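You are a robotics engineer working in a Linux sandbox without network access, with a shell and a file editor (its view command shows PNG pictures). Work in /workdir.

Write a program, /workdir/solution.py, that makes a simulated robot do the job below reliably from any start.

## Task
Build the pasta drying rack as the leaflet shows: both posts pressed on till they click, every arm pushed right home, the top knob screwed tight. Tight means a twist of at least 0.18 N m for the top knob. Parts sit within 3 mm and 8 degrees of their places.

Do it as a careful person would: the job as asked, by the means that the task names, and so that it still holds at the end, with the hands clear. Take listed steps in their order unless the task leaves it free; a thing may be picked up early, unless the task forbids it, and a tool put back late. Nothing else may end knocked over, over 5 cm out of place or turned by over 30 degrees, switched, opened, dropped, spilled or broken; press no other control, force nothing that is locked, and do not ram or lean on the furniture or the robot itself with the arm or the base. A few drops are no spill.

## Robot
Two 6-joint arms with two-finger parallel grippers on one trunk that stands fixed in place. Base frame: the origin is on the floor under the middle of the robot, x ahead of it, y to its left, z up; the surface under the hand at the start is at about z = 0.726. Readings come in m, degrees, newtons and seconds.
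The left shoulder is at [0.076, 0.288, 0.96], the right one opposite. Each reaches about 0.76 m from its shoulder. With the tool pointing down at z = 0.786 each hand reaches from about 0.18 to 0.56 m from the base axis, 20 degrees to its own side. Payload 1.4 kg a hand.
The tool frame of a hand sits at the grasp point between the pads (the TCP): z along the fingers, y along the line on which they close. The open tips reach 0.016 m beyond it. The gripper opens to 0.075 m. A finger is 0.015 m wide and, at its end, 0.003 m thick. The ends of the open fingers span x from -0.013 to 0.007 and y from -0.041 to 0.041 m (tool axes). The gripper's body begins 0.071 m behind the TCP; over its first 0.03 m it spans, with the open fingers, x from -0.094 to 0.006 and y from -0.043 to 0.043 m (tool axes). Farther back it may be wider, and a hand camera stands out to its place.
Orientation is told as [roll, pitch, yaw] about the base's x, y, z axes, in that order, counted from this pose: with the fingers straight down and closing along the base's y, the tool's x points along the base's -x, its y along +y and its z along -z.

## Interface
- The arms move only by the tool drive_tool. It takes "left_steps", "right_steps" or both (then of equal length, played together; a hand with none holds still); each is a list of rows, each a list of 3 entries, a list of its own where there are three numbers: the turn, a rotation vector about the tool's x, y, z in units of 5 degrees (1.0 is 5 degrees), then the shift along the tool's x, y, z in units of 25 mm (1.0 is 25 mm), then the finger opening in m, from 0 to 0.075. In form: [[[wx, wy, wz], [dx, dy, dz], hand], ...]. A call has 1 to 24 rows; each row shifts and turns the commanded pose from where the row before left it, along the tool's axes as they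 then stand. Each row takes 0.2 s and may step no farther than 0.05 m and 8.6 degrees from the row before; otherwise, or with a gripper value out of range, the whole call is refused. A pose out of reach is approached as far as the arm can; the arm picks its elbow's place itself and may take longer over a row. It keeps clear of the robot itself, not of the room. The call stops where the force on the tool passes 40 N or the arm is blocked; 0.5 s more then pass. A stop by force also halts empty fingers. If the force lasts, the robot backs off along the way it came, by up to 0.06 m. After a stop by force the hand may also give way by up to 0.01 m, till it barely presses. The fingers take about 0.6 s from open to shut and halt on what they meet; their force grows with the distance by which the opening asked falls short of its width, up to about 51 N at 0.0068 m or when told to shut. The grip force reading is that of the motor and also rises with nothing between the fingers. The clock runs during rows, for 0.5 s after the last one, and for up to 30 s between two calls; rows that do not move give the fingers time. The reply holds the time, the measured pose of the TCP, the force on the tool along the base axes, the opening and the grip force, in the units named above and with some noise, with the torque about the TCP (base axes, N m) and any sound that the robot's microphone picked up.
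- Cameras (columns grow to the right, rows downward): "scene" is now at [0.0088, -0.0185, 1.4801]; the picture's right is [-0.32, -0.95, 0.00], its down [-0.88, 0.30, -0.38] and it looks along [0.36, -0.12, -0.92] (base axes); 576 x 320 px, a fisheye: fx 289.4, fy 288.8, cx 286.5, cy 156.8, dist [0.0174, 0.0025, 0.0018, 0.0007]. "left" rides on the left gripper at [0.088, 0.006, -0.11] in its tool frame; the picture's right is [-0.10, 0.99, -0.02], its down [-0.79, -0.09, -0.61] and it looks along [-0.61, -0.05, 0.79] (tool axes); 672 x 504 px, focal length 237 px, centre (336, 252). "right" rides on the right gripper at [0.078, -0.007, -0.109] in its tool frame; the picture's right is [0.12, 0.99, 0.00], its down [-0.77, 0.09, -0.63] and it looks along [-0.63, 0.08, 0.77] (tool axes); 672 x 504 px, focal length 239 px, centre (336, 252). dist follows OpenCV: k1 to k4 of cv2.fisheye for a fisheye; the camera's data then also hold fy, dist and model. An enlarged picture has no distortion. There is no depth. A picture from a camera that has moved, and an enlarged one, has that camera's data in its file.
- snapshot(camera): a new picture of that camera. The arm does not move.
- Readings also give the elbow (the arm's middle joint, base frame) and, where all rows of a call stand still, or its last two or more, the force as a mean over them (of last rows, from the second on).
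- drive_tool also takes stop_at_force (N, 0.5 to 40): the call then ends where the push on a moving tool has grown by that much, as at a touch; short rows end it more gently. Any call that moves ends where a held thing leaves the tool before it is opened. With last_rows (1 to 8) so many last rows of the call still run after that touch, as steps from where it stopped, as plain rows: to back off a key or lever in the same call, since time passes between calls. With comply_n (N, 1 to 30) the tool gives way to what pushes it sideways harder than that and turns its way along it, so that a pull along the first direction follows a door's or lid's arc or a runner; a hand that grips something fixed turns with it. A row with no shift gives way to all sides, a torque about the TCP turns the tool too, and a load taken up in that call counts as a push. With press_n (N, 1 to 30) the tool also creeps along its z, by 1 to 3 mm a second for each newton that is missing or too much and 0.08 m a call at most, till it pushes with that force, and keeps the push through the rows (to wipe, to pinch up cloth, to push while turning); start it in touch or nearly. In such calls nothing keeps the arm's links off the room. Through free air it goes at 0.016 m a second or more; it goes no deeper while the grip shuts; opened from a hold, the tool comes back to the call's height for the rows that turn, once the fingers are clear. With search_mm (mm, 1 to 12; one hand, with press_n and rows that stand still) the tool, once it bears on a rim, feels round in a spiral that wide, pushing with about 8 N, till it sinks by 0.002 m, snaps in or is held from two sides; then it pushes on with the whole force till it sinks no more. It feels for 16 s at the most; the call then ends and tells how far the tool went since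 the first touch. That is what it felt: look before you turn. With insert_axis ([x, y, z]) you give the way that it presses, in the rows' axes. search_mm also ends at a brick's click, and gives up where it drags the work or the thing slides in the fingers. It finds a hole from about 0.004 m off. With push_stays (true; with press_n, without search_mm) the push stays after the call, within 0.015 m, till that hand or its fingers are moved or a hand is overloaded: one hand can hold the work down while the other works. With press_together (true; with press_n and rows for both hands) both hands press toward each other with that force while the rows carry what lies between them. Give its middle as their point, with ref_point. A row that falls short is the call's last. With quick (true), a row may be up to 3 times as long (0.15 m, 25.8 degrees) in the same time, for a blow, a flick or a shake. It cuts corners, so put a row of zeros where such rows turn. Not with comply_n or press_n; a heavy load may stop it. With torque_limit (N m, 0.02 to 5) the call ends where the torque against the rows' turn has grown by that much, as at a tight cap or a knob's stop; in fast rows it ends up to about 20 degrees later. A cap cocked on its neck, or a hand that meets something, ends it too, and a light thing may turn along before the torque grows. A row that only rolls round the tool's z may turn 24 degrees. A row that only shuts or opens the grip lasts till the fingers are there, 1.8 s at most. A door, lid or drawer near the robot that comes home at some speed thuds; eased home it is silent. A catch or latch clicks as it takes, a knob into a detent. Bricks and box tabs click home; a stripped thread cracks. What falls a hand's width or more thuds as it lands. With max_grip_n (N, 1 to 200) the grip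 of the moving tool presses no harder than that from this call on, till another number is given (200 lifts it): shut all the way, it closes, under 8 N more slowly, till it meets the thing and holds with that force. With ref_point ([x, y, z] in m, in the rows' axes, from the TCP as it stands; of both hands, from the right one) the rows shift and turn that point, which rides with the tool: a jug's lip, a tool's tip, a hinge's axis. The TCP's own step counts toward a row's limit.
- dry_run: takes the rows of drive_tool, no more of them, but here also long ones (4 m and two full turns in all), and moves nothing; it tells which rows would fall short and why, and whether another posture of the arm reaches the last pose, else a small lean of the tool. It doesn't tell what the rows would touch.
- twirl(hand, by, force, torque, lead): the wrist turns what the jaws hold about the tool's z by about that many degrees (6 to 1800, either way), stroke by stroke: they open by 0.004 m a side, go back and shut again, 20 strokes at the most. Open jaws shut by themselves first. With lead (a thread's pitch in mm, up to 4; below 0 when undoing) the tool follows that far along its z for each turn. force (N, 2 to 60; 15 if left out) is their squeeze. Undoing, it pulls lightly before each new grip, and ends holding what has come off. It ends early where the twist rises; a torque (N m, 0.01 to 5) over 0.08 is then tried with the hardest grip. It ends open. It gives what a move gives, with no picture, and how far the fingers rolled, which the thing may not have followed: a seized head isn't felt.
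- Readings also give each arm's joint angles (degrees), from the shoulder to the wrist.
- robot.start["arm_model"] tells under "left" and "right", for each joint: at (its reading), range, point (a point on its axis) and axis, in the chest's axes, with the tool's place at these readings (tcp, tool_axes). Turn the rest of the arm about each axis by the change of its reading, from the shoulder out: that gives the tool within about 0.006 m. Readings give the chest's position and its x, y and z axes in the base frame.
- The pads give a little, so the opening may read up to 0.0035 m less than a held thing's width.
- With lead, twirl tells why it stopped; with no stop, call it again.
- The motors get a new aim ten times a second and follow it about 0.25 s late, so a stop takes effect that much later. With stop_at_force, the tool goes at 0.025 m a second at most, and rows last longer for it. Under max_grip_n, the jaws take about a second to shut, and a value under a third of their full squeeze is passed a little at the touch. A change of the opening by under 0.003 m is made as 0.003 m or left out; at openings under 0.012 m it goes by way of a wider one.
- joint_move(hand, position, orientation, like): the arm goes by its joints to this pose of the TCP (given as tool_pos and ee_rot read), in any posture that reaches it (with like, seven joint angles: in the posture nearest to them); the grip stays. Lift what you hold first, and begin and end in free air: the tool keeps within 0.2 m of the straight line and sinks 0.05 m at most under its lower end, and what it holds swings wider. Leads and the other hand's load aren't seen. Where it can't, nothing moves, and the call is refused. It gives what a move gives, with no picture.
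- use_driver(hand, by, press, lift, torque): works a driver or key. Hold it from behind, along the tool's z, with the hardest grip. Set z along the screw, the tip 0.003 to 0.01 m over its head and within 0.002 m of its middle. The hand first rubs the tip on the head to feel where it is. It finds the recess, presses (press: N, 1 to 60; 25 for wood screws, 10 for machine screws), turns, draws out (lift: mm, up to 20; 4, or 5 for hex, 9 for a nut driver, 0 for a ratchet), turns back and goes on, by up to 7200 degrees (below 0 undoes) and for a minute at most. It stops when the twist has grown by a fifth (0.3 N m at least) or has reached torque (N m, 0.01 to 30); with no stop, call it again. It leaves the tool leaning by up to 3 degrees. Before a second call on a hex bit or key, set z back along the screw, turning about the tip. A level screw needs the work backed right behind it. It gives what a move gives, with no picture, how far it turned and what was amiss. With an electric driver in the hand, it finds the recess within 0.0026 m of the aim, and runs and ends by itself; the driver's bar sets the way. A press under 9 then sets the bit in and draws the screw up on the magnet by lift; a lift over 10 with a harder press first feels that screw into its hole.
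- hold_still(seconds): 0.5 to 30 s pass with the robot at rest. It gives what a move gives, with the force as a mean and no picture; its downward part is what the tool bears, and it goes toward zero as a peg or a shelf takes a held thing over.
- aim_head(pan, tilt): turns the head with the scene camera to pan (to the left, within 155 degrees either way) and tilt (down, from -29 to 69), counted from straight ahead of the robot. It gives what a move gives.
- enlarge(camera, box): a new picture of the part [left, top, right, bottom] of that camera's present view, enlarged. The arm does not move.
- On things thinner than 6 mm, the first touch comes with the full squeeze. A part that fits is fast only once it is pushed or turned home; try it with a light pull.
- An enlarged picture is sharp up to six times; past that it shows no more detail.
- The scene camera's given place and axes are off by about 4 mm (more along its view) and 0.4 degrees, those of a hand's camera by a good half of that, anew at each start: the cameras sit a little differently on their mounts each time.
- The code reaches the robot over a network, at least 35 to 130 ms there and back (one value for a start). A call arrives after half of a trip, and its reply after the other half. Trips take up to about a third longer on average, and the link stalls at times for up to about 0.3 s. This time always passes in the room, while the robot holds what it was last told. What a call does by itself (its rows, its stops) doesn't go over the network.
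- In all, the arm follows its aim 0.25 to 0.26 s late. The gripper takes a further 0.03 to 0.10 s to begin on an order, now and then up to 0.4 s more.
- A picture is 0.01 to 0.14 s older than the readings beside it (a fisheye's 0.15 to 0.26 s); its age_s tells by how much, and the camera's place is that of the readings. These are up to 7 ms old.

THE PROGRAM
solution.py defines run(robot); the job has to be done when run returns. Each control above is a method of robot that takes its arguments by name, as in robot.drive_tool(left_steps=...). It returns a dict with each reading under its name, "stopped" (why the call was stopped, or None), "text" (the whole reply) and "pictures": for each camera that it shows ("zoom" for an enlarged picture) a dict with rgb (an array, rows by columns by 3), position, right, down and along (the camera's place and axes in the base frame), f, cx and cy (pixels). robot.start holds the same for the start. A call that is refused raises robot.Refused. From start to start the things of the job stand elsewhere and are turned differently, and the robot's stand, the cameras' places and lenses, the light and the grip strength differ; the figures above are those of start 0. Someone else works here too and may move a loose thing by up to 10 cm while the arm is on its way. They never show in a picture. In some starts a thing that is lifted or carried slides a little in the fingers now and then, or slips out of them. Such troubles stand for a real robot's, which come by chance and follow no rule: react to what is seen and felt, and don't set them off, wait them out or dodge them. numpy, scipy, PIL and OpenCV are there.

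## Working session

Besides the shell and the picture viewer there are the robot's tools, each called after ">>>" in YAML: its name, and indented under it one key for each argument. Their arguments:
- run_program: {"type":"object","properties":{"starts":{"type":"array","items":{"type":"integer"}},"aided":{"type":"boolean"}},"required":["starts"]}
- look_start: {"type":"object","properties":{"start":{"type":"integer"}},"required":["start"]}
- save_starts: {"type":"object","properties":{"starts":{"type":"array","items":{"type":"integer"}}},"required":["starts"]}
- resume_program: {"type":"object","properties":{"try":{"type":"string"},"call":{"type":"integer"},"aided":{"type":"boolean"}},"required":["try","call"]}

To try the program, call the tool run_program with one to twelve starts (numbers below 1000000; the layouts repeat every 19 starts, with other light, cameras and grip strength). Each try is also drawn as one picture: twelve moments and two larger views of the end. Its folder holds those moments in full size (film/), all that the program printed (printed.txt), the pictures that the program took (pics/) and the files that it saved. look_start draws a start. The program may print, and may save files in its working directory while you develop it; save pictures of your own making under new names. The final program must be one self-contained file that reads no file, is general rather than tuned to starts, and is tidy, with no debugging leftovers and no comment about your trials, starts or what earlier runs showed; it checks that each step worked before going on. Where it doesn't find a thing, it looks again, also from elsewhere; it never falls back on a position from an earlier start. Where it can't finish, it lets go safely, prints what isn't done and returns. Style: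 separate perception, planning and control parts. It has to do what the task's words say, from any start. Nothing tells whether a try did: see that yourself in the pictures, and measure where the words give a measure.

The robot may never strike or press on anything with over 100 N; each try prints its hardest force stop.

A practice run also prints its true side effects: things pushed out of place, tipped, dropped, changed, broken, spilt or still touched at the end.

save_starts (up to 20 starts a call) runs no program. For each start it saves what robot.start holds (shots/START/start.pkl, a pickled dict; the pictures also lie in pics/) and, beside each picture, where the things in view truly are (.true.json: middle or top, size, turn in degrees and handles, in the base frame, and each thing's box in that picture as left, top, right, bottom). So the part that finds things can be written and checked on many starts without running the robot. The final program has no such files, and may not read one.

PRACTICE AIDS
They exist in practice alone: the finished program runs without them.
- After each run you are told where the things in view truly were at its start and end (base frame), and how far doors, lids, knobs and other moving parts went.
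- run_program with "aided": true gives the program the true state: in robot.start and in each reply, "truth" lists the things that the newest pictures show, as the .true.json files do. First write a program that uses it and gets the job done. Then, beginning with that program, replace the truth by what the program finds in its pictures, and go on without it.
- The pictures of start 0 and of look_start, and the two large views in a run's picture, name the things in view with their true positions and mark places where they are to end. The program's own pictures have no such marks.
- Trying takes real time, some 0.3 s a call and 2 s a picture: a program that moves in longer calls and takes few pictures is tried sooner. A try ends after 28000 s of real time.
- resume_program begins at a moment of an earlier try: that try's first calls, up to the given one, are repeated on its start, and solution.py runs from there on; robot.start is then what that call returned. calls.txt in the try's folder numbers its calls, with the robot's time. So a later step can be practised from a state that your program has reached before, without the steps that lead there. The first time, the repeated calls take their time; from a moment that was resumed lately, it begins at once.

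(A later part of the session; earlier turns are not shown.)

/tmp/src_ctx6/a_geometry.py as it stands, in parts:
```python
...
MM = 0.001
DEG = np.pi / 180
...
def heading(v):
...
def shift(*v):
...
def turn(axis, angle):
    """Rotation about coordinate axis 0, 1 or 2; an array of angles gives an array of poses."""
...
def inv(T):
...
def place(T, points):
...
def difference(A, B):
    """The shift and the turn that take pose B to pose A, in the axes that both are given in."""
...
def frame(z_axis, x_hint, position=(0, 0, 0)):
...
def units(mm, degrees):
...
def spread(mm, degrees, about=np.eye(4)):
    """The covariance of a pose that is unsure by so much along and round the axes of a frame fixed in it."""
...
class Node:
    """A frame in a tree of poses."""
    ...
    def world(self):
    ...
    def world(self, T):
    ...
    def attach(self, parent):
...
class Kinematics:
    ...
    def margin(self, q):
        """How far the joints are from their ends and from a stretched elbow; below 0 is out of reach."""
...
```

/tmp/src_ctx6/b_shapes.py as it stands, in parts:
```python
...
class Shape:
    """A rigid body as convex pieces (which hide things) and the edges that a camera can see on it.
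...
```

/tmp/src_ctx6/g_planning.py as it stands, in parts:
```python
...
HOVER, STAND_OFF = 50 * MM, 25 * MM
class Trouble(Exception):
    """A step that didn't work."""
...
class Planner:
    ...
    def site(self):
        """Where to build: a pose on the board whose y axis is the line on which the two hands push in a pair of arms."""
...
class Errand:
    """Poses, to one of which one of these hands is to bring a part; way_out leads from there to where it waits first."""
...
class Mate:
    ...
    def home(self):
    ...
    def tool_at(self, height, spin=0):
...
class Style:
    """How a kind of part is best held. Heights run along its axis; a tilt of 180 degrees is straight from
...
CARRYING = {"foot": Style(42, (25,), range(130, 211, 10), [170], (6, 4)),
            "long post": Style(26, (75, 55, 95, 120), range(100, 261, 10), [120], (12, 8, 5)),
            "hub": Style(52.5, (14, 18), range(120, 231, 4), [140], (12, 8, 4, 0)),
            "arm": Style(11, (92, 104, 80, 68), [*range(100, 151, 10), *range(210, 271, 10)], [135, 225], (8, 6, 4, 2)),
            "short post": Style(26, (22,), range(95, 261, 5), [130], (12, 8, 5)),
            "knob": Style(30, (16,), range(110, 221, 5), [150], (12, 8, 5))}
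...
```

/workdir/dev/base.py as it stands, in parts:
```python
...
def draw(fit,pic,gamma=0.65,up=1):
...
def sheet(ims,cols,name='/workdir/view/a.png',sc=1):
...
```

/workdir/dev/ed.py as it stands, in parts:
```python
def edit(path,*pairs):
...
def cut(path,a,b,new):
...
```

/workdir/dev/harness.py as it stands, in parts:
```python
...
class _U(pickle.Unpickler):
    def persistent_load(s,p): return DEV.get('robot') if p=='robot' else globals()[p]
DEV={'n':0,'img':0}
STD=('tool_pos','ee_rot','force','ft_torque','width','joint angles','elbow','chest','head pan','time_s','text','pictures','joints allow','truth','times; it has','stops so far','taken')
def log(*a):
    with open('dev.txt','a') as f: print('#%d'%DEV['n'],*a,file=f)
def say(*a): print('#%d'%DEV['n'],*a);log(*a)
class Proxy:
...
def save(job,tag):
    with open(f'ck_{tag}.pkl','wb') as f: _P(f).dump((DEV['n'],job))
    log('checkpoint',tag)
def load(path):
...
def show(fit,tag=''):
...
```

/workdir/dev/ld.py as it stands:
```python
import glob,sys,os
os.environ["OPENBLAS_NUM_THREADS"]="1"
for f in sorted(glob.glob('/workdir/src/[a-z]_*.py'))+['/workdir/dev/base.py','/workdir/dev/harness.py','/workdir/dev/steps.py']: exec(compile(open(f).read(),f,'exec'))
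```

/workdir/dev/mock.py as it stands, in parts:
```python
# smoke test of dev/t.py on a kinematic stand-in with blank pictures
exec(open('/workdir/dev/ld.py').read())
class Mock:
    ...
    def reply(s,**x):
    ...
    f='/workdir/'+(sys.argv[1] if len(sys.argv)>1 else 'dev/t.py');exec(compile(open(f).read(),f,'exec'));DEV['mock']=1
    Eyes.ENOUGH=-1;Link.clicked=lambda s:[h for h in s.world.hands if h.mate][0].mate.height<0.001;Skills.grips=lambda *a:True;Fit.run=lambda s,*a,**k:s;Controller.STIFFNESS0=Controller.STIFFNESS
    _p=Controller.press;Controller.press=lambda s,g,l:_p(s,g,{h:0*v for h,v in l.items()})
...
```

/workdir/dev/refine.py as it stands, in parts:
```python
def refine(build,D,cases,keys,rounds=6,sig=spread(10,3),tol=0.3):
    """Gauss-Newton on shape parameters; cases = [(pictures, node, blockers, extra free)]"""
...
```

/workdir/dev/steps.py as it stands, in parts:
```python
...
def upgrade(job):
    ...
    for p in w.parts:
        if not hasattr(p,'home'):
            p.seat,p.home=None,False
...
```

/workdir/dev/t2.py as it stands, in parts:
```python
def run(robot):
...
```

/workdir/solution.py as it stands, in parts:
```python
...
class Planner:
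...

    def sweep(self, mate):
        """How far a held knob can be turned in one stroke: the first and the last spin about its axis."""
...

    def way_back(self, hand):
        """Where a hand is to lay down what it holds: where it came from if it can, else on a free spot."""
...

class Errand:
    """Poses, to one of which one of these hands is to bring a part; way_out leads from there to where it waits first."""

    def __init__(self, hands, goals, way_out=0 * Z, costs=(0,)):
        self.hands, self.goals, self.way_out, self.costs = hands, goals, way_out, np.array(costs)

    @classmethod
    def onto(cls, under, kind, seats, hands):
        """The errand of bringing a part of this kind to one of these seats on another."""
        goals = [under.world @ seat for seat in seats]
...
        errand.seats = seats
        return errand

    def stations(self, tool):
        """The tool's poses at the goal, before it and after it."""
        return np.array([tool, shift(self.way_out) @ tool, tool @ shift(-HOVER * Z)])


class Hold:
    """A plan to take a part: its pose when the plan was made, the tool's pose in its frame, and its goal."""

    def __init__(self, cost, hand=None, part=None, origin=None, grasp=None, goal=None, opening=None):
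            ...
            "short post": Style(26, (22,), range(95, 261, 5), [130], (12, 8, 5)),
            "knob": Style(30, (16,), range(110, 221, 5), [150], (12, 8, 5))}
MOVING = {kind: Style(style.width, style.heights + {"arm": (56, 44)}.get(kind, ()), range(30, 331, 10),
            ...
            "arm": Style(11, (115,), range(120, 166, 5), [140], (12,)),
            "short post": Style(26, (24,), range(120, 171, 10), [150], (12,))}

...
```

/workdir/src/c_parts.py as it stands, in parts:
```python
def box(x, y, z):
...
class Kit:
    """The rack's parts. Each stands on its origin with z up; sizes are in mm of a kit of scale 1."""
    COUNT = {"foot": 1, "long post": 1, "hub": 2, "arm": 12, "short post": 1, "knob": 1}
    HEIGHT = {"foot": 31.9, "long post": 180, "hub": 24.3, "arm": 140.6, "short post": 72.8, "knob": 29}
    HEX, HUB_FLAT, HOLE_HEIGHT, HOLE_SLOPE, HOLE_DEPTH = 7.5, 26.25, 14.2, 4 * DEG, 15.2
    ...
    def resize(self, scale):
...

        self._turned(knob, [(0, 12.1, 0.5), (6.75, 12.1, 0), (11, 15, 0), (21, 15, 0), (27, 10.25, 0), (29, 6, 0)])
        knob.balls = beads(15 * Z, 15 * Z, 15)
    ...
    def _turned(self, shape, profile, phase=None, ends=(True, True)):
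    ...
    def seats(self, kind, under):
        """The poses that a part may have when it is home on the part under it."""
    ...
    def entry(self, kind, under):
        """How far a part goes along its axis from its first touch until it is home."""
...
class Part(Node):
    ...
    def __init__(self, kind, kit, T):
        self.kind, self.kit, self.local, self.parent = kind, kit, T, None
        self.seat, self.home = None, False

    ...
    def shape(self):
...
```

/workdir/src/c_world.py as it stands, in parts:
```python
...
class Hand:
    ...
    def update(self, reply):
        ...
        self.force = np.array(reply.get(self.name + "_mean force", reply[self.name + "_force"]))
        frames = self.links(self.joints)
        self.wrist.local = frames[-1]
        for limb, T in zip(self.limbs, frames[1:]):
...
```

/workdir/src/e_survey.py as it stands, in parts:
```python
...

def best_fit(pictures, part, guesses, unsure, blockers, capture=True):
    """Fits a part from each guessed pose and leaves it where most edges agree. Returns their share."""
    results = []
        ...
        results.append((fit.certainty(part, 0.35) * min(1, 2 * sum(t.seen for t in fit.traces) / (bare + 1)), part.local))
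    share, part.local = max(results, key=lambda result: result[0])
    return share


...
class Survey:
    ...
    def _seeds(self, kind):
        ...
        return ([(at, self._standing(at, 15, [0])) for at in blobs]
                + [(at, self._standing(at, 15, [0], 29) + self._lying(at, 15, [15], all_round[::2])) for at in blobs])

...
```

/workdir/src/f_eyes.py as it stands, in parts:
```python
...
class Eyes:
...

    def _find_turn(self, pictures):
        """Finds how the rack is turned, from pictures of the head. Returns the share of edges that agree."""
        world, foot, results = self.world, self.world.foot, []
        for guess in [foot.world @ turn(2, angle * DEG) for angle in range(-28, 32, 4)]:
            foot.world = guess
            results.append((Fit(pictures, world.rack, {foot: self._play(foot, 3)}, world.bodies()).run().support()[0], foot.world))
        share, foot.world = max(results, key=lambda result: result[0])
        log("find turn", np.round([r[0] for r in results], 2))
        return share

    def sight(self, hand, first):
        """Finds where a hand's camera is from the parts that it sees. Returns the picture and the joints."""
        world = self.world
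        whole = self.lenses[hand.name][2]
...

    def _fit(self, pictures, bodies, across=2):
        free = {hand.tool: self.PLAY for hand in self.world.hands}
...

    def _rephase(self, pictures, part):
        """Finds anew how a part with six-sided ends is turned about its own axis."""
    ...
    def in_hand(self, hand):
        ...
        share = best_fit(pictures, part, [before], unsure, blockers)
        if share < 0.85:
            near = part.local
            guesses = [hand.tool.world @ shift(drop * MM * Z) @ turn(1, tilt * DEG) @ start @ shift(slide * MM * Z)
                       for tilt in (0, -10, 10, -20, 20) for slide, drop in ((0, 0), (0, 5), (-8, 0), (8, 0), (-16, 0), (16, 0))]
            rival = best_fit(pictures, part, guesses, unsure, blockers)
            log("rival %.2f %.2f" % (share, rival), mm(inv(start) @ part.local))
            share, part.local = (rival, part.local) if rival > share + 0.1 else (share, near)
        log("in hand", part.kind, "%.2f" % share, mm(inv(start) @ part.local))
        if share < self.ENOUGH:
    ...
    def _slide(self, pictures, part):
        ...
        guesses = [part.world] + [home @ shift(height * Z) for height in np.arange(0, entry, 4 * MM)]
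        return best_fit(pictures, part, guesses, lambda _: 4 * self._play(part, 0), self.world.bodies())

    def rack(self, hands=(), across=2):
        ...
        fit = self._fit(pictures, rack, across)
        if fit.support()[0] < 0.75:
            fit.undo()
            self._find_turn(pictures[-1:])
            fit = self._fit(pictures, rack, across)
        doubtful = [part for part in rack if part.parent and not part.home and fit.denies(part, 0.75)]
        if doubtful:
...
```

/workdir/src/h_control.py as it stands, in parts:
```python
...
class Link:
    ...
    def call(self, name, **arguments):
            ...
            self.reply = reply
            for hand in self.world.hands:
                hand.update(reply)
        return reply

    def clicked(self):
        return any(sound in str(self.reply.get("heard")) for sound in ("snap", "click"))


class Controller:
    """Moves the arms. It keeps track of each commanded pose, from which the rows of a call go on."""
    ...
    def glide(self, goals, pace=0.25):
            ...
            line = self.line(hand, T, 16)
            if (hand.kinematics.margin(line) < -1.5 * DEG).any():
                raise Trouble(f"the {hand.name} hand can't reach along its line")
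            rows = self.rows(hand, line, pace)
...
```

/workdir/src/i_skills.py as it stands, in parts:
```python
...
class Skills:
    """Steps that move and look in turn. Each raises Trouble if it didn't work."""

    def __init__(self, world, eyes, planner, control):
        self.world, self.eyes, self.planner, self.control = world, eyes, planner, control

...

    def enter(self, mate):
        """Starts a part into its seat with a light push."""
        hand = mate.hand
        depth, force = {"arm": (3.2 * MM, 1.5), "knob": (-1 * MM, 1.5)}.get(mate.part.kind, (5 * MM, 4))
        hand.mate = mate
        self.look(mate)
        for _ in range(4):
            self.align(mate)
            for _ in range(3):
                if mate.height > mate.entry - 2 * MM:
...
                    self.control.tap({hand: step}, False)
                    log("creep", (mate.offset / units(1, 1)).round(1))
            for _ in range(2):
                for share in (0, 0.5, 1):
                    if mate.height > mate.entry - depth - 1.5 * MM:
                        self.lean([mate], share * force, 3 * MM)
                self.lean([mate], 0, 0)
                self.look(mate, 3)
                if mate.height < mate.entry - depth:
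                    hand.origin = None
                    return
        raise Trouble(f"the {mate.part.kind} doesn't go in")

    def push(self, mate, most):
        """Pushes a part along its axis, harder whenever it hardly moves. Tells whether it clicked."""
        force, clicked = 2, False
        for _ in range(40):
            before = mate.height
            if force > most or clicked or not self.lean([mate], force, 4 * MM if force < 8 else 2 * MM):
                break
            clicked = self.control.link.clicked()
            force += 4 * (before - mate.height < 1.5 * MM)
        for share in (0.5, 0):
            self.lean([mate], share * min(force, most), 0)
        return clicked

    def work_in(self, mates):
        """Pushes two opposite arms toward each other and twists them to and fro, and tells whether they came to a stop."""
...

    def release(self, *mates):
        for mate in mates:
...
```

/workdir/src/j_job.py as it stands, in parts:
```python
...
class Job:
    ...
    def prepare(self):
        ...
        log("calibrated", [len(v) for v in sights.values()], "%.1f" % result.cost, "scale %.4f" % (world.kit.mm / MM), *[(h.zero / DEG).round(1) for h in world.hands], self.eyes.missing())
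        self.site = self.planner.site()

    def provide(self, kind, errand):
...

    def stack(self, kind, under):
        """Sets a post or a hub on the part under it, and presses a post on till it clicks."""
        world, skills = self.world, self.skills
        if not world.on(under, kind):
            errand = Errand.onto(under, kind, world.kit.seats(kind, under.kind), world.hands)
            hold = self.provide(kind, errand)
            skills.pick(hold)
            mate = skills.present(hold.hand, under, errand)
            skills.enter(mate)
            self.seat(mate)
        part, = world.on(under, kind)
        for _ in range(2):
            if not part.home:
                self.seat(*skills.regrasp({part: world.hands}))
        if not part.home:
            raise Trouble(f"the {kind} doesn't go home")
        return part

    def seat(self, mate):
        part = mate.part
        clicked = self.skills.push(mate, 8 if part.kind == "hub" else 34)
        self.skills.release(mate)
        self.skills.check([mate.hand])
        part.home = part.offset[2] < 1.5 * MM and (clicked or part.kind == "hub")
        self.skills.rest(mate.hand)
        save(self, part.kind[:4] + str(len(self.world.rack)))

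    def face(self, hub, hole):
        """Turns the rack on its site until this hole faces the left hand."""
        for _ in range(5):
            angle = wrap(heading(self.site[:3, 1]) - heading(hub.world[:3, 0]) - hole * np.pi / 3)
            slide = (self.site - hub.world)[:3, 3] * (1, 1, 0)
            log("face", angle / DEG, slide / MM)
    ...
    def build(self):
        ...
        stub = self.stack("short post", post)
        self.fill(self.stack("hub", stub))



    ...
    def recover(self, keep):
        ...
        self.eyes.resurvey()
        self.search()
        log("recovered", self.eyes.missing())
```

```bash
cd /workdir && cat > /tmp/r.py <<'E'
exec(open('/workdir/dev/ld.py').read());exec(open('/workdir/dev/refine.py').read())
import glob
def ld(k):
    with open(glob.glob('/workdir/runs/%s*'%k.replace('/','*/k'))[0],'rb') as f: return _U(f).load()
cases=[];ims=[]
for k in ('040/0424','040/0437','040/0453','041/0463','041/0511','042/0575','042/0616','042/0672','042/0728'):
    fit,w=ld(k);p=[q for q in w.parts if q.kind=='knob'][0]
    n=Node(p.world);pic=fit.pictures[0];pic.camera=Node(pic.camera.world)
    cases.append(([pic],n,[Node(b.world,None,b.shape) for b in w.bodies() if b is not p],{}))
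kit=w.kit
def build(D):
    s=Shape(pale=True)
    kit._turned(s,[(0,D['r0']-.5,0),(.5,D['r0'],0.3),(D['z1'],D['r0'],0),(D['z2'],15.1,0),(D['z3'],15.1,0),(D['z4'],D['r4'],0),(D['z5'],D['r5'],0)])
    return s
D=dict(r0=12.2,z1=6.75,z2=11,z3=21,z4=27,r4=10.25,z5=29,r5=6)
P0=[n.world.copy() for _,n,_,_ in cases]
refine(build,D,cases,list(D),tol=0.15,rounds=8,sig=spread(10,0.15))
for (ps,n,bl,_),P in zip(cases,P0):
    print((place(inv(ps[0].camera.world),n.world[:3,3])-place(inv(ps[0].camera.world),P[:3,3]))/MM)
    f=Fit(ps,[n],{n:spread(1,.1)},bl).run(False);im=draw(f,ps[0],up=3);px=ps[0].project(place(n.world,box((-16,16),(-16,16),(-6,30))))*3
    a,b=px.min(0).clip(0).astype(int),px.max(0).astype(int);im=im[a[1]:b[1],a[0]:b[0]];s=400/max(im.shape[:2]);ims.append(cv2.resize(im,None,fx=s,fy=s,interpolation=cv2.INTER_AREA)[::-1,::-1])
sheet(ims[:1]+ims[2:],4)
E
python /tmp/r.py
```

```text
support [0.84 0.83 0.8  0.87 0.94 0.92 0.87 0.91 0.9 ]
{'r0': '12.30+-0.04', 'z1': '5.06+-0.17', 'z2': '11.15+-0.15', 'z3': '21.15+-0.14', 'z4': '25.54+-0.30', 'r4': '11.19+-0.33', 'z5': '28.03+-0.10', 'r5': '7.41+-0.24'}
[-0.001  0.062 -0.039]
[ 0.024  0.52  -2.28 ]
[-0.089  0.565 -2.675]
[-0.016  0.584  2.717]
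[-0.03   0.511  2.402]
[-0.053  0.527  1.801]
[-0.007 -0.671  2.117]
[ 0.054 -0.519  1.454]
[-0.039 -0.151  0.459]
```

View /workdir/view/a.png

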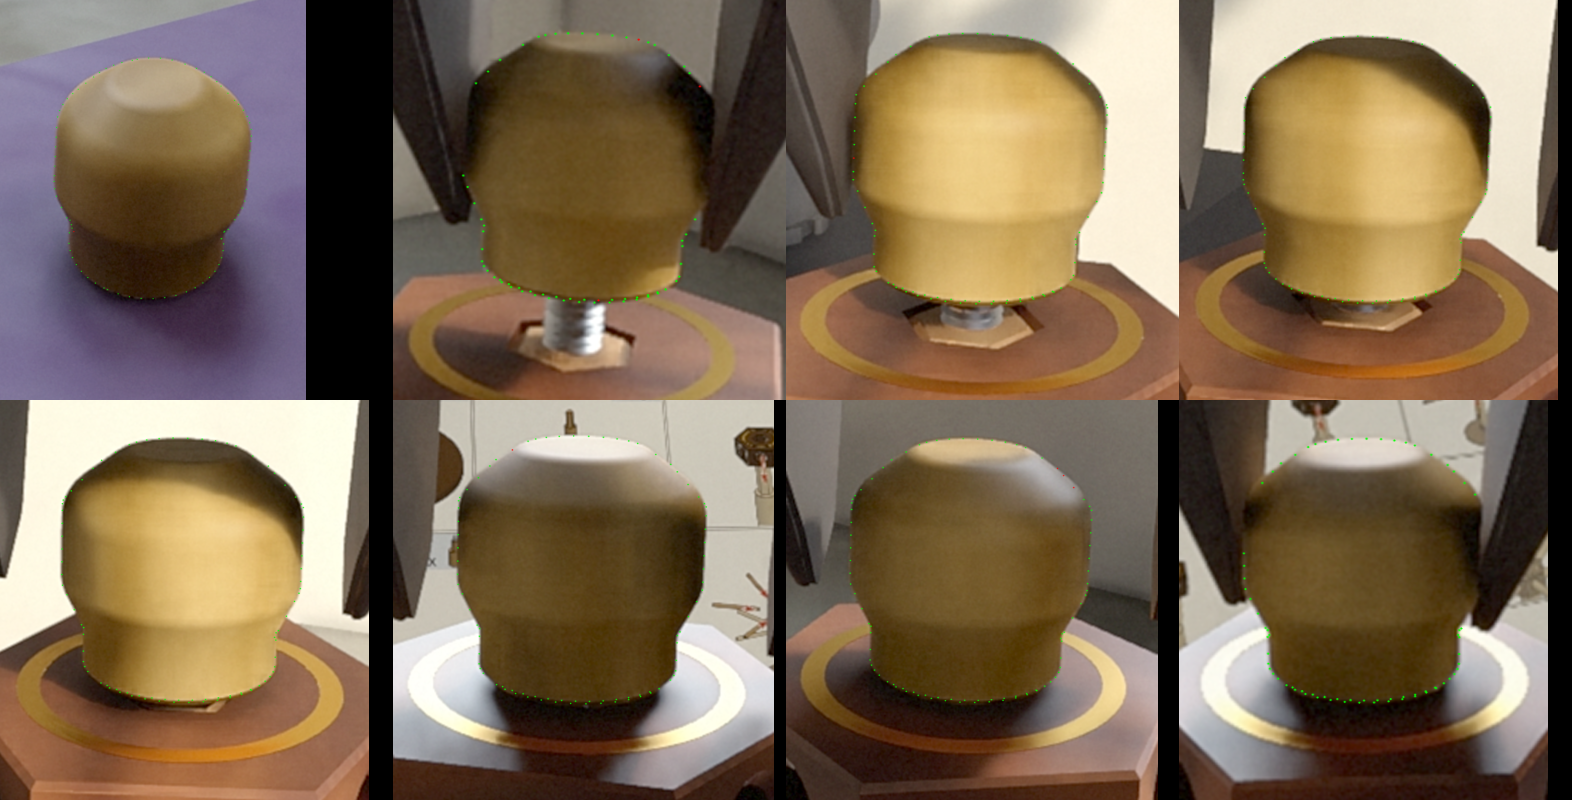

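```bash
cd /workdir && cat > /tmp/e.py <<'E'
exec(open('/workdir/dev/ed.py').read())
edit('src/c_parts.py','[(0, 12.1, 0.5), (6.75, 12.1, 0), (11, 15, 0), (21, 15, 0), (27, 10.25, 0), (29, 6, 0)]','[(0, 11.7, 0), (0.5, 12.15, 0), (5, 12.15, 0), (11, 14.9, 0), (20.9, 14.9, 0), (25.2, 11.05, 0), (27.7, 7.3, 0)]','"knob": 29}','"knob": 27.7}')
edit('src/e_survey.py','[0], 29)','[0], 27.7)',
'''def best_fit(pictures, part, guesses, unsure, blockers, capture=True):
    """Fits a part from each guessed pose and leaves it where most edges agree. Returns their share."""''',
'''def best_fit(pictures, part, guesses, unsure, blockers, capture=True, favour=0):
    """Fits a part from each guessed pose and leaves it where most edges agree, the first by favour. Returns their share."""''',
'''    share, part.local = max(results, key=lambda result: result[0])
    return share
''','''    share, part.local = max(results, key=lambda result: result[0] + favour * (result is results[0]))
    return share
''')
cut('src/f_eyes.py','        if share < 0.85:\n            near','        log("in hand"','''        if share < 0.85:
            guesses = [hand.tool.world @ shift(drop * MM * Z) @ turn(1, tilt * DEG) @ start @ shift(slide * MM * Z)
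                       for tilt in (0, -10, 10, -20, 20) for slide, drop in ((0, 0), (0, 5), (-8, 0), (8, 0), (-16, 0), (16, 0))]
            share = best_fit(pictures, part, guesses, unsure, blockers, favour=0.1)
''')
edit('src/f_eyes.py','self._play(part, 0), self.world.bodies())','self._play(part, 0), self.world.bodies(), favour=0.1)')
cut('src/g_planning.py','    def sweep(self','    def way_back(self','')
cut('src/g_planning.py','class Errand:','class Hold:','''class Errand:
    """Poses, to one of which one of these hands is to bring a part; way_out leads from there to where it waits first."""

    def __init__(self, hands, goals, way_out=0 * Z, costs=(0,)):
        self.hands, self.goals, self.costs = hands, goals, np.array(costs)
        self.moves, self.seats = [np.eye(4), shift(way_out)], None

    @classmethod
    def onto(cls, under, kind, seats, hands):
        """The errand of bringing a part of this kind to one of these seats on another, and of twisting it there."""
        goals = [under.world @ seat for seat in seats]
        errand = cls(hands, goals, goals[0][:3, 2] * (under.kit.entry(kind, under.kind) + STAND_OFF))
        errand.moves += [goals[0] @ turn(2, spin * DEG) @ inv(goals[0]) for spin in (-30, 30) if kind == "knob"]
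        errand.seats = seats
        return errand

    def stations(self, tool):
        """The tool's poses at the goal, before it and after it."""
        return np.array([move @ tool for move in self.moves] + [tool @ shift(-HOVER * Z)])


''')
edit('src/g_planning.py','"knob": Style(30, (16,), range(110, 221, 5), [150], (12, 8, 5))}','"knob": Style(30, (18,), range(110, 221, 5), [143], (6,))}',
'''            "short post": Style(26, (24,), range(120, 171, 10), [150], (12,))}''','''            "short post": Style(26, (24,), range(120, 171, 10), [150], (12,)),
            "knob": CARRYING["knob"]}''')
cut('src/i_skills.py','    def enter(self, mate):','    def push(self','''    def enter(self, mate):
        """Starts a part into its seat with a light push and a twist to and fro."""
        hand, hand.mate = mate.hand, mate
        depth, force, wiggle = {"arm": (3.2 * MM, 1.5, 0), "knob": (3.5 * MM, 3, 25 * DEG)}.get(mate.part.kind, (5 * MM, 4, 2 * DEG))
        self.look(mate)
        for _ in range(4):
            self.align(mate)
            for _ in range(3):
                if mate.height > mate.entry - 2 * MM:
                    step = self.control.correction(hand, mate.tool_at(mate.height - 2.5 * MM), units((0.6, 0.6, 0.8), 2))[-1]
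                    self.control.tap({hand: step}, False)
                    log("creep", (mate.offset / units(1, 1)).round(1))
            for _ in range(2):
                for share, spin in ((0, 0), (0.5, wiggle), (1, -wiggle)):
                    if mate.height > mate.entry - depth - 1.5 * MM:
                        self.lean([mate], share * force, 3 * MM, spin)
                self.lean([mate], 0, 0, mate.offset[5])
                self.look(mate, 3)
                if mate.height < mate.entry - depth:
                    hand.origin = None
                    return
        raise Trouble(f"the {mate.part.kind} doesn't go in")

''')
edit('src/i_skills.py','''    def release(self, *mates):''','''    def wind_back(self, mate):
        """Opens the fingers round the knob and swings them back for a new stroke. Returns how far the rack has turned."""
        hand, knob, foot = mate.hand, mate.part, self.world.foot
        facing = lambda: inv(mate.under.world) @ frame(mate.home[:3, 2], mate.home[:3, 3] - hand.kinematics.base, mate.home[:3, 3])
        height, before = mate.height, foot.world
        self.control.grip({hand: hand.width + 14 * MM})
        mate.seat, knob.local = facing(), inv(self.planner.screwing_grasp())
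        self.control.glide({hand: mate.tool_at(height, self.STROKE / 2)}, 0.6)
        knob.parent, knob.seat, knob.local = mate.under, mate.seat, mate.seat @ shift(height * Z)
        self.check([hand], 3)
        mate.seat = facing()
        return difference(foot.world, before)[5]

    def regrip(self, mate, spin, squeeze):
        hand, knob = mate.hand, mate.part
        knob.world = mate.home @ shift(mate.height * Z) @ turn(2, spin)
        goal = {hand: knob.world @ self.planner.screwing_grasp()}
        if spin != self.STROKE / 2:
            self.control.glide(goal)
        self.control.settle(goal, units((1.5, 1, 1.5), 2), 3)
        self.control.grip({hand: 0}, max_grip_n=squeeze)
        knob.attach(hand.tool)
        if not self.grips(hand, knob):
            raise Trouble("the fingers missed the knob")

    def screw(self, mate):
        """Runs the knob down until the rack turns with it, and then tightens it. Tells whether it is tight."""
        for _ in range(40):
            if abs(self.wind_back(mate)) > 6 * DEG:
                self.regrip(mate, 25 * DEG, 200)
                save(DEV["job"], "seated")
                if self.tighten(mate):
                    return True
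            else:
                self.regrip(mate, self.STROKE / 2, 200)
                self.lean([mate], 3, 0.5 * MM, -self.STROKE / 2)
                log("stroke", mate.hand.torque)
                self.lean([mate], 0, 0, mate.offset[5])
        return False

    def release(self, *mates):''','''Each raises Trouble if it didn't work."""
''','''Each raises Trouble if it didn't work."""

    STROKE = 90 * DEG
''')
edit('src/g_planning.py','''    def way_back(self''','''    def screwing_grasp(self):
        """The tool's pose in the knob's frame that lets the hand swing farthest round it."""
        return shift(18 * self.world.kit.mm * Z) @ turn(1, 143 * DEG) @ shift(-10 * MM * Z)

    def way_back(self''')
edit('src/c_world.py','''        frames = self.links(self.joints)
''','''        self.torque = np.array(reply[self.name + "_ft_torque"])
        frames = self.links(self.joints)
''')
E
python /tmp/e.py; cat > dev/t2.py <<'E'
def tighten(s,mate):
    w=s.world;h=mate.hand
    for f in (6,12,18): s.lean([mate],f,0,mate.offset[5])
    for t in (0.3,0.4,0.5,0.6,0.7,0.8,1.0,1.2,1.5):
        for i in range(8):
            a=mate.offset[5];s.lean([mate],18,0,a-0.3*DEG,t);log('tz',t,h.torque[2])
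            if a-mate.offset[5]<0.15*DEG: break
        y=heading(w.foot.world[:3,0]);a=mate.offset[5];s.eyes.mating(mate,3)
        say('twist',t,i,'%.1f'%(a/DEG),'%.1f'%(mate.offset[5]/DEG),'rack %.1f'%(heading(w.foot.world[:3,0])/DEG),h.torque)
    for f in (12,6,0): s.lean([mate],f,0,mate.offset[5])
    return True
Skills.tighten=tighten
def run(robot):
    Proxy(robot);job=load('042/seated');w=job.world;c=job.control;s=job.skills
    h=w.hands[1];mate=h.mate;knob=mate.part
    s.screw(mate)
    s.release(mate)
E
python dev/mock.py dev/t2.py 2>&1| tail -3;  dev/mk dev/t2.py
```

```text
#753 twist 1.0 7 11.3 11.3 rack -14.4 [0 0 0]
#763 twist 1.2 7 9.4 9.4 rack -14.4 [0 0 0]
#773 twist 1.5 7 7.4 7.4 rack -14.4 [0 0 0]
```

>>> resume_program:
  try: "042_start0"
  call: 674

```text
start 0: the program crashed; ended at 1291 s after 145 calls; force stops 0; side effects: the hand isn't clear of rack hub0; picture: runs/043_start0/film.png
truly, at the start (base frame, m): rack foot middle [0.36, -0.001, 0.751], turned -114.0 degrees; six-sided hub middle [0.606, -0.023, 0.743], turned -156.0 degrees; drying arm middle [0.446, 0.141, 0.749], turned 167.0 degrees; drying arm middle [0.455, 0.178, 0.749], turned 167.0 degrees; drying arm middle [0.464, 0.216, 0.749], turned 167.0 degrees; drying arm middle [0.473, 0.254, 0.749], turned 167.0 degrees; drying arm middle [0.482, 0.292, 0.749], turned 167.0 degrees; drying arm middle [0.491, 0.329, 0.749], turned 167.0 degrees; six-sided hub middle [0.503, -0.329, 0.747], turned -67.0 degrees; drying arm middle [0.377, -0.147, 0.749], turned 167.0 degrees; drying arm middle [0.368, -0.185, 0.749], turned 167.0 degrees; drying arm middle [0.359, -0.222, 0.749], turned 167.0 degrees; drying arm middle [0.35, -0.26, 0.749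], turned 167.0 degrees; drying arm middle [0.341, -0.298, 0.749], turned 167.0 degrees; drying arm middle [0.332, -0.336, 0.749], turned 167.0 degrees; long post middle [0.524, -0.03, 0.748], turned 167.0 degrees
truly, at the end (base frame, m): rack foot middle [0.35, 0.001, 0.751], turned 147.0 degrees; six-sided hub middle [0.35, 0.0, 0.965], turned 174.0 degrees; drying arm middle [0.417, -0.044, 0.909], turned -34.0 degrees; drying arm middle [0.455, 0.178, 0.749], turned 167.0 degrees; drying arm middle [0.464, 0.216, 0.749], turned 167.0 degrees; drying arm middle [0.473, 0.254, 0.749], turned 167.0 degrees; drying arm middle [0.482, 0.292, 0.749], turned 167.0 degrees; drying arm middle [0.491, 0.329, 0.749], turned 167.0 degrees; six-sided hub middle [0.35, 0.001, 0.904], turned -92.0 degrees; drying arm middle [0.283, 0.045, 0.91], turned 147.0 degrees; drying arm middle [0.368, -0.185, 0.749], turned 167.0 degrees; drying arm middle [0.359, -0.222, 0.749], turned 167.0 degrees; drying arm middle [0.35, -0.26, 0.749], turned 167.0 degrees; drying arm middle [0.341, -0.298, 0.749], turned 167.0 degrees; drying arm middle [0.332, -0.336, 0.749], turned 167.0 degrees; long post middle [0.35, 0.001, 0.84], turned 146.0 degrees
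#745 twist 0.3 5 23.6 23.1 rack -10.3 [ 0.09 -0.07  0.28]
#755 twist 0.4 7 16.8 17.0 rack -10.7 [ 0.13 -0.09  0.35]
#765 twist 0.5 7 7.3 8.0 rack -11.0 [ 0.   -0.17  0.28]
#775 twist 0.6 7 -3.2 -2.0 rack -11.7 [-0.05 -0.18  0.51]
#785 twist 0.7 7 -19.3 -7.8 rack -19.2 [ 0.1  -0.25  0.49]
#795 twist 0.8 7 -28.6 -23.4 rack -21.5 [-0.11 -0.14  0.49]
#805 twist 1.0 7 -49.7 -47.2 rack -22.7 [-0.25 -0.04  0.53]
#813 twist 1.2 6 -67.7 -65.2 rack -24.4 [-0.38  0.01  0.37]
#815 twist 1.5 0 -65.2 -64.4 rack -24.9 [-0.38  0.01  0.37]
Traceback (most recent call last):
  File "solution.py", line 2519, in run
    s.release(mate)
    ~~~~~~~~~^^^^^^
  File "solution.py", line 2167, in release
    self.let_go(*(mate.hand for mate in mates))
    ~~~~~~~~~~~^^^^^^^^^^^^^^^^^^^^^^^^^^^^^^^^
  File "solution.py", line 1998, in let_go
    self.control.glide({hand: self.planner.retreat(hand) for hand in hands})
    ~~~~~~~~~~~~~~~~~~^^^^^^^^^^^^^^^^^^^^^^^^^^^^^^^^^^^^^^^^^^^^^^^^^^^^^^
  File "solution.py", line 1865, in glide
    raise Trouble(f"the {hand.name} hand can't reach along its line")
<run_path>.Trouble: the right hand can't reach along its line
```

```bash
cd /workdir; dev/lg 043 "lean\| look" | head -120
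```

```text
#678 rack 0.97(441)/0.91(979) [338.6 12.1 750.1] lon0.4 arm0.7 arm0.2 hub0.3 hub1.3 kno1.8(0.86) sho1.0
#683 stroke [0.11 -0.01 0.07]
#688 rack 0.97(474)/0.92(992) [337.5 13.7 750.1] lon0.4 arm0.8 arm0.2 hub0.3 hub1.3 kno1.6(0.95) sho1.0
#693 stroke [0.12 0.02 0.13]
#698 rack 0.96(514)/0.93(990) [335.1 15.6 750.1] lon0.4 arm0.9 arm0.1 hub0.3 hub1.4 kno1.3(0.95) sho1.0
#703 stroke [0.3 0.01 0.06]
#709 rack 0.97(506)/0.93(982) [333.5 16.3 750.1] lon0.4 arm1.0 arm-0.0 hub0.3 hub1.4 kno1.0(0.96) sho1.0
#714 stroke [0.07 0.13 0.15]
#719 rack 0.97(499)/0.93(982) [333.2 17.2 750.1] lon0.4 arm1.0 arm-0.1 hub0.3 hub1.4 kno0.8(0.96) sho1.0
#725 stroke [0.15 0.03 0.23]
#730 find turn [0.68 0.72 0.91 0.91 0.7 0.61 0.58 0.56 0.56 0.55 0.54 0.57 0.58 0.59 0.61]
#730 rack 0.96(471)/0.92(964) [331.6 19.8 750.2] lon0.5 arm1.3 arm-0.1 hub0.3 hub1.4 kno0.6(0.95) sho1.0
#734 checkpoint seated
#738 tz 0.3 0.26
#739 tz 0.3 0.24
#740 tz 0.3 0.3
#741 tz 0.3 0.26
#742 tz 0.3 0.22
#743 tz 0.3 0.28
#745 twist 0.3 5 23.6 23.1 rack -10.3 [0.09 -0.07 0.28]
#746 tz 0.4 0.15
#747 tz 0.4 0.27
#748 tz 0.4 0.3
#749 tz 0.4 0.35
#750 tz 0.4 0.32
#751 tz 0.4 0.33
#752 tz 0.4 0.31
#753 tz 0.4 0.35
#755 twist 0.4 7 16.8 17.0 rack -10.7 [0.13 -0.09 0.35]
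#756 tz 0.5 0.32
#757 tz 0.5 0.33
#758 tz 0.5 0.35
#759 tz 0.5 0.35
#760 tz 0.5 0.4
#761 tz 0.5 0.37
#762 tz 0.5 0.35
#763 tz 0.5 0.28
#765 twist 0.5 7 7.3 8.0 rack -11.0 [0. -0.17 0.28]
#766 tz 0.6 0.37
#767 tz 0.6 0.42
#768 tz 0.6 0.44
#769 tz 0.6 0.45
#770 tz 0.6 0.5
#771 tz 0.6 0.49
#772 tz 0.6 0.45
#773 tz 0.6 0.51
#775 twist 0.6 7 -3.2 -2.0 rack -11.7 [-0.05 -0.18 0.51]
#776 tz 0.7 0.44
#777 tz 0.7 0.45
#778 tz 0.7 0.45
#779 tz 0.7 0.52
#780 tz 0.7 0.45
#781 tz 0.7 0.55
#782 tz 0.7 0.52
#783 tz 0.7 0.49
#785 twist 0.7 7 -19.3 -7.8 rack -19.2 [0.1 -0.25 0.49]
#786 tz 0.8 0.46
#787 tz 0.8 0.5
#788 tz 0.8 0.54
#789 tz 0.8 0.49
#790 tz 0.8 0.52
#791 tz 0.8 0.5
#792 tz 0.8 0.52
#793 tz 0.8 0.49
#795 twist 0.8 7 -28.6 -23.4 rack -21.5 [-0.11 -0.14 0.49]
#796 tz 1.0 0.5
#797 tz 1.0 0.49
#798 tz 1.0 0.43
#799 tz 1.0 0.53
#800 tz 1.0 0.5
#801 tz 1.0 0.54
#802 tz 1.0 0.52
#803 tz 1.0 0.53
#805 twist 1.0 7 -49.7 -47.2 rack -22.7 [-0.25 -0.04 0.53]
#806 tz 1.2 0.4
#807 tz 1.2 0.48
#808 tz 1.2 0.46
#809 tz 1.2 0.43
#810 tz 1.2 0.45
#811 tz 1.2 0.37
#811 tz 1.2 0.37
#813 twist 1.2 6 -67.7 -65.2 rack -24.4 [-0.38 0.01 0.37]
#813 tz 1.5 0.37
#815 twist 1.5 0 -65.2 -64.4 rack -24.9 [-0.38 0.01 0.37]
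```

```bash
cd /workdir && cat > /tmp/e.py <<'E'
exec(open('/workdir/dev/ed.py').read())
cut('src/i_skills.py','    def regrip(self','    def release(self','''    def regrip(self, mate, spin):
        hand, knob = mate.hand, mate.part
        knob.world = mate.home @ shift(mate.height * Z) @ turn(2, spin)
        goal = {hand: knob.world @ self.planner.screwing_grasp()}
        if spin != self.STROKE / 2:
            self.control.glide(goal)
        self.control.settle(goal, units((1.5, 1, 1.5), 2), 3)
        self.control.grip({hand: 0})
        knob.attach(hand.tool)
        if not self.grips(hand, knob):
            raise Trouble("the fingers missed the knob")

    def screw(self, mate):
        """Runs the knob down until the rack turns with it, and then tightens it. Tells whether it is tight."""
        idle, forces = [], [18, 24, 30]
        while forces and len(idle) < 45:
            if abs(self.wind_back(mate)) > 6 * DEG and idle:
                self.regrip(mate, 30 * DEG)
                if self.tighten(mate, forces.pop(0), np.median(idle + [self.IDLE_TWIST] * 3)):
                    return True
            else:
                self.regrip(mate, self.STROKE / 2)
                self.lean([mate], 3, 0.5 * MM, -self.STROKE / 2)
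                idle.append(mate.hand.torque[2])
                self.lean([mate], 0, 0, mate.offset[5])
        return False

    def tighten(self, mate, force, idle):
        """Bears down so that the rack can't turn, and turns the knob until the twist has grown enough over the idle one."""
        twists = [0, 0]
        for share in (0.3, 0.65, 1):
            self.lean([mate], share * force, 0, mate.offset[5])
        for spin in range(26, -40, -4):
            if np.mean(twists[-3:]) < self.TWIST and self.lean([mate], force, 0, spin * DEG, 0.8 * self.TWIST):
                twists.append(mate.hand.torque[2] - idle)
        log("tighten", force, idle, np.round(twists, 2))
        for share in (1, 0.65, 0.3, 0):
            self.lean([mate], share * force, 0, mate.offset[5])
        return np.mean(twists[-3:]) >= self.TWIST

''')
edit('src/i_skills.py','    STROKE = 90 * DEG\n','    STROKE, TWIST, IDLE_TWIST = 90 * DEG, 0.28, 0.1\n')
cut('src/i_skills.py','    def push(self','    def work_in','''    def push(self, mate, most):
        """Pushes a part along its axis, harder whenever it hardly moves, till it clicks. Returns the force that it came to."""
        force, borne = 2, 0
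        for _ in range(40):
            before = mate.height
            if force > most or mate.part.clicked or not self.lean([mate], force, 4 * MM if force < 8 else 2 * MM):
                break
            force, borne = force + 4 * (before - mate.height < 1.5 * MM), force
        for share in (0.5, 0):
            self.lean([mate], share * borne, 0)
        return borne

''')
cut('src/h_control.py','''        return reply

    def clicked''','class Controller','''        for hand in self.world.hands:
            if hand.mate and any(sound in str(reply.get("heard")) for sound in ("snap", "click")):
                hand.held.clicked = True
        return reply


''')
edit('src/h_control.py','''            if (hand.kinematics.margin(line) < -1.5 * DEG).any():
''','''            margins = hand.kinematics.margin(line)
            if margins.min() < min(margins[0], 0) - 1.5 * DEG:
''')
edit('src/c_parts.py','self.seat, self.home = None, False','self.seat, self.home, self.clicked = None, False, False')
cut('src/j_job.py','    def stack(self','    def face(self','''    def stack(self, kind, under):
        """Sets a post, a hub or the knob on the part under it, and brings it home."""
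        world, skills = self.world, self.skills
        if not world.on(under, kind):
            errand = Errand.onto(under, kind, world.kit.seats(kind, under.kind), world.hands)
            hold = self.provide(kind, errand)
            skills.pick(hold)
            mate = skills.present(hold.hand, under, errand)
            skills.enter(mate)
            self.seat(mate, False)
        part, = world.on(under, kind)
        if not part.home:
            self.seat(*skills.regrasp({part: world.hands}), True)
        if not part.home:
            raise Trouble(f"the {kind} doesn't go home")
        return part

    def seat(self, mate, again):
        """A knob has to be tight, and a post has to click, unless it stays right down under a second hard push."""
        part, skills = mate.part, self.skills
        if part.kind == "knob":
            sure, force = skills.screw(mate), 0
        else:
            force = skills.push(mate, 8 if part.kind == "hub" else 34)
            sure = part.clicked or part.kind == "hub"
        skills.release(mate)
        skills.check([mate.hand], 3)
        part.home = part.offset[2] < 2.3 * MM if sure else again and force >= 30 and part.offset[2] < 0.8 * MM
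        skills.rest(mate.hand)
        save(self, part.kind[:4] + str(len(self.world.rack)))

''')
edit('src/j_job.py','''        self.fill(self.stack("hub", stub))
''','''        self.fill(self.stack("hub", stub))
        self.stack("knob", stub)
''')
cut('src/f_eyes.py','    def _find_turn(','    def sight(','''    def _find_turn(self, pictures):
        """Finds how the rack is turned. Returns the share of edges that agree."""
        world, foot, results = self.world, self.world.foot, []
        for guess in [foot.world @ turn(2, angle * DEG) for angle in range(-28, 32, 4)]:
            foot.world = guess
            fit = Fit(pictures, world.rack, {**self._hands_play(), foot: self._play(foot, 3)}, world.bodies()).run()
            results.append((fit.support()[0], foot.world))
            fit.undo()
        share, foot.world = max(results, key=lambda result: result[0])
        log("find turn", np.round([r[0] for r in results], 2))
        return share

''')
cut('src/f_eyes.py','    def _fit(self','    def _rephase','''    def _hands_play(self):
        return {hand.tool: self.PLAY for hand in self.world.hands}

    def _fit(self, pictures, parts, across, first=True):
        """Fits these parts of the rack and in the hands. If its hubs and arms don't agree, the rack may have turned."""
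        free = {**self._hands_play(), **{part: self._play(part, across) for part in parts}}
        fit = Fit(pictures, parts, free, self.world.bodies()).run()
        show(fit)
        share, count = fit.support([part for part in self.world.rack if part.kind in ("hub", "arm") and part.home])
        if first and share < 0.72 and count > 30:
            fit.undo()
            self._find_turn(pictures)
            return self._fit(pictures, parts, across, False)
        return fit

''')
edit('src/f_eyes.py','''        if fit.support()[0] < 0.75:
            fit.undo()
            self._find_turn(pictures[-1:])
            fit = self._fit(pictures, rack, across)
''','')
open('src/j_job.py','a').write('''
    def undone(self):
        counts = {kind: count - sum(p.kind == kind and p.home for p in self.world.parts) for kind, count in Kit.COUNT.items()}
        return ", ".join(f"{count} x {kind}" for kind, count in counts.items() if count and kind != "foot")

    def work(self):
        """Builds the rack, taking stock after each trouble. Gives up when troubles go on without any headway."""
        setbacks, before = 0, None
        while setbacks < 7:
            try:
                if self.site is None:
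                    self.prepare()
                elif setbacks:
                    self.recover(setbacks == 1)
                self.build()
                return
            except (Trouble, ValueError) as trouble:
                say("Trouble:", trouble if isinstance(trouble, Trouble) else __import__("traceback").format_exc())
                save(self, "trouble%d" % DEV["n"])
                setbacks, before = 1 + setbacks * (self.undone() == before), self.undone()

    def leave(self):
        """Lets go of everything and takes the hands out of the way."""
        for hand in self.world.hands:
            with contextlib.suppress(Trouble, ValueError):
                if hand.held or not self.skills.resting(hand):
                    self.skills.free(hand, False)
                self.skills.rest(hand)


def run(robot):
    job = Job(robot)
    job.work()
    job.leave()
    print(f"Not done, still to be fitted: {job.undone()}." if job.undone() else "The rack is built.")
''')
edit('src/j_job.py','''        self.site = self.planner.site()
''','''        self.search()
        self.site = self.planner.site()
''')
edit('dev/steps.py',"        if not hasattr(p,'home'):","        p.__dict__.setdefault('clicked',False)\n        if not hasattr(p,'home'):")
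edit('dev/mock.py',"Link.clicked=lambda s:[h for h in s.world.hands if h.mate][0].mate.height<0.001;","Part.clicked=property(lambda s:True,lambda s,v:None);")
edit('dev/harness.py',"print('#%d'%DEV['n'],*a,file=f)","print('#%d'%DEV['n'],*a,file=f)","    log('checkpoint',tag)","    log('checkpoint',tag,'t=%.0f'%(time.time()-T0),'cpu=%.0f'%time.process_time())","DEV={'n':0,'img':0}","DEV={'n':0,'img':0};T0=time.time()")
E
python /tmp/e.py; cat > dev/t.py <<'E'
def run(robot):
    job=DEV['job']=Job(Proxy(robot));_p=Job.prepare
    Job.prepare=lambda s:(_p(s),save(s,'cal'))
    job.work();job.leave();save(job,'end');say('undone:',job.undone())
E
cat > dev/t2.py <<'E'
def run(robot):
    Proxy(robot);job=load('040/hub7');w=job.world;c=job.control;s=job.skills
    job.stack('knob',[p for p in w.parts if p.kind=='short post'][0])
E
python dev/mock.py dev/t2.py 2>&1| tail -3
python dev/s3.py 1 9 2>&1 | tail -8; dev/mk
```

```text
  File "/workdir/src/j_job.py", line 84, in stack
    raise Trouble(f"the {kind} doesn't go home")
Trouble: the knob doesn't go home
1 s1.013 {} foot 0.94 long  0.93 hub 0.86 arm 0.96 short 0.88 knob 0.82 11s [0, 9, 4, 89]
9 s1.050 {} foot 0.93 long  0.90 hub 0.86 arm 0.97 short 0.76 knob 0.90 28s [0, 0, 3, 93]
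```

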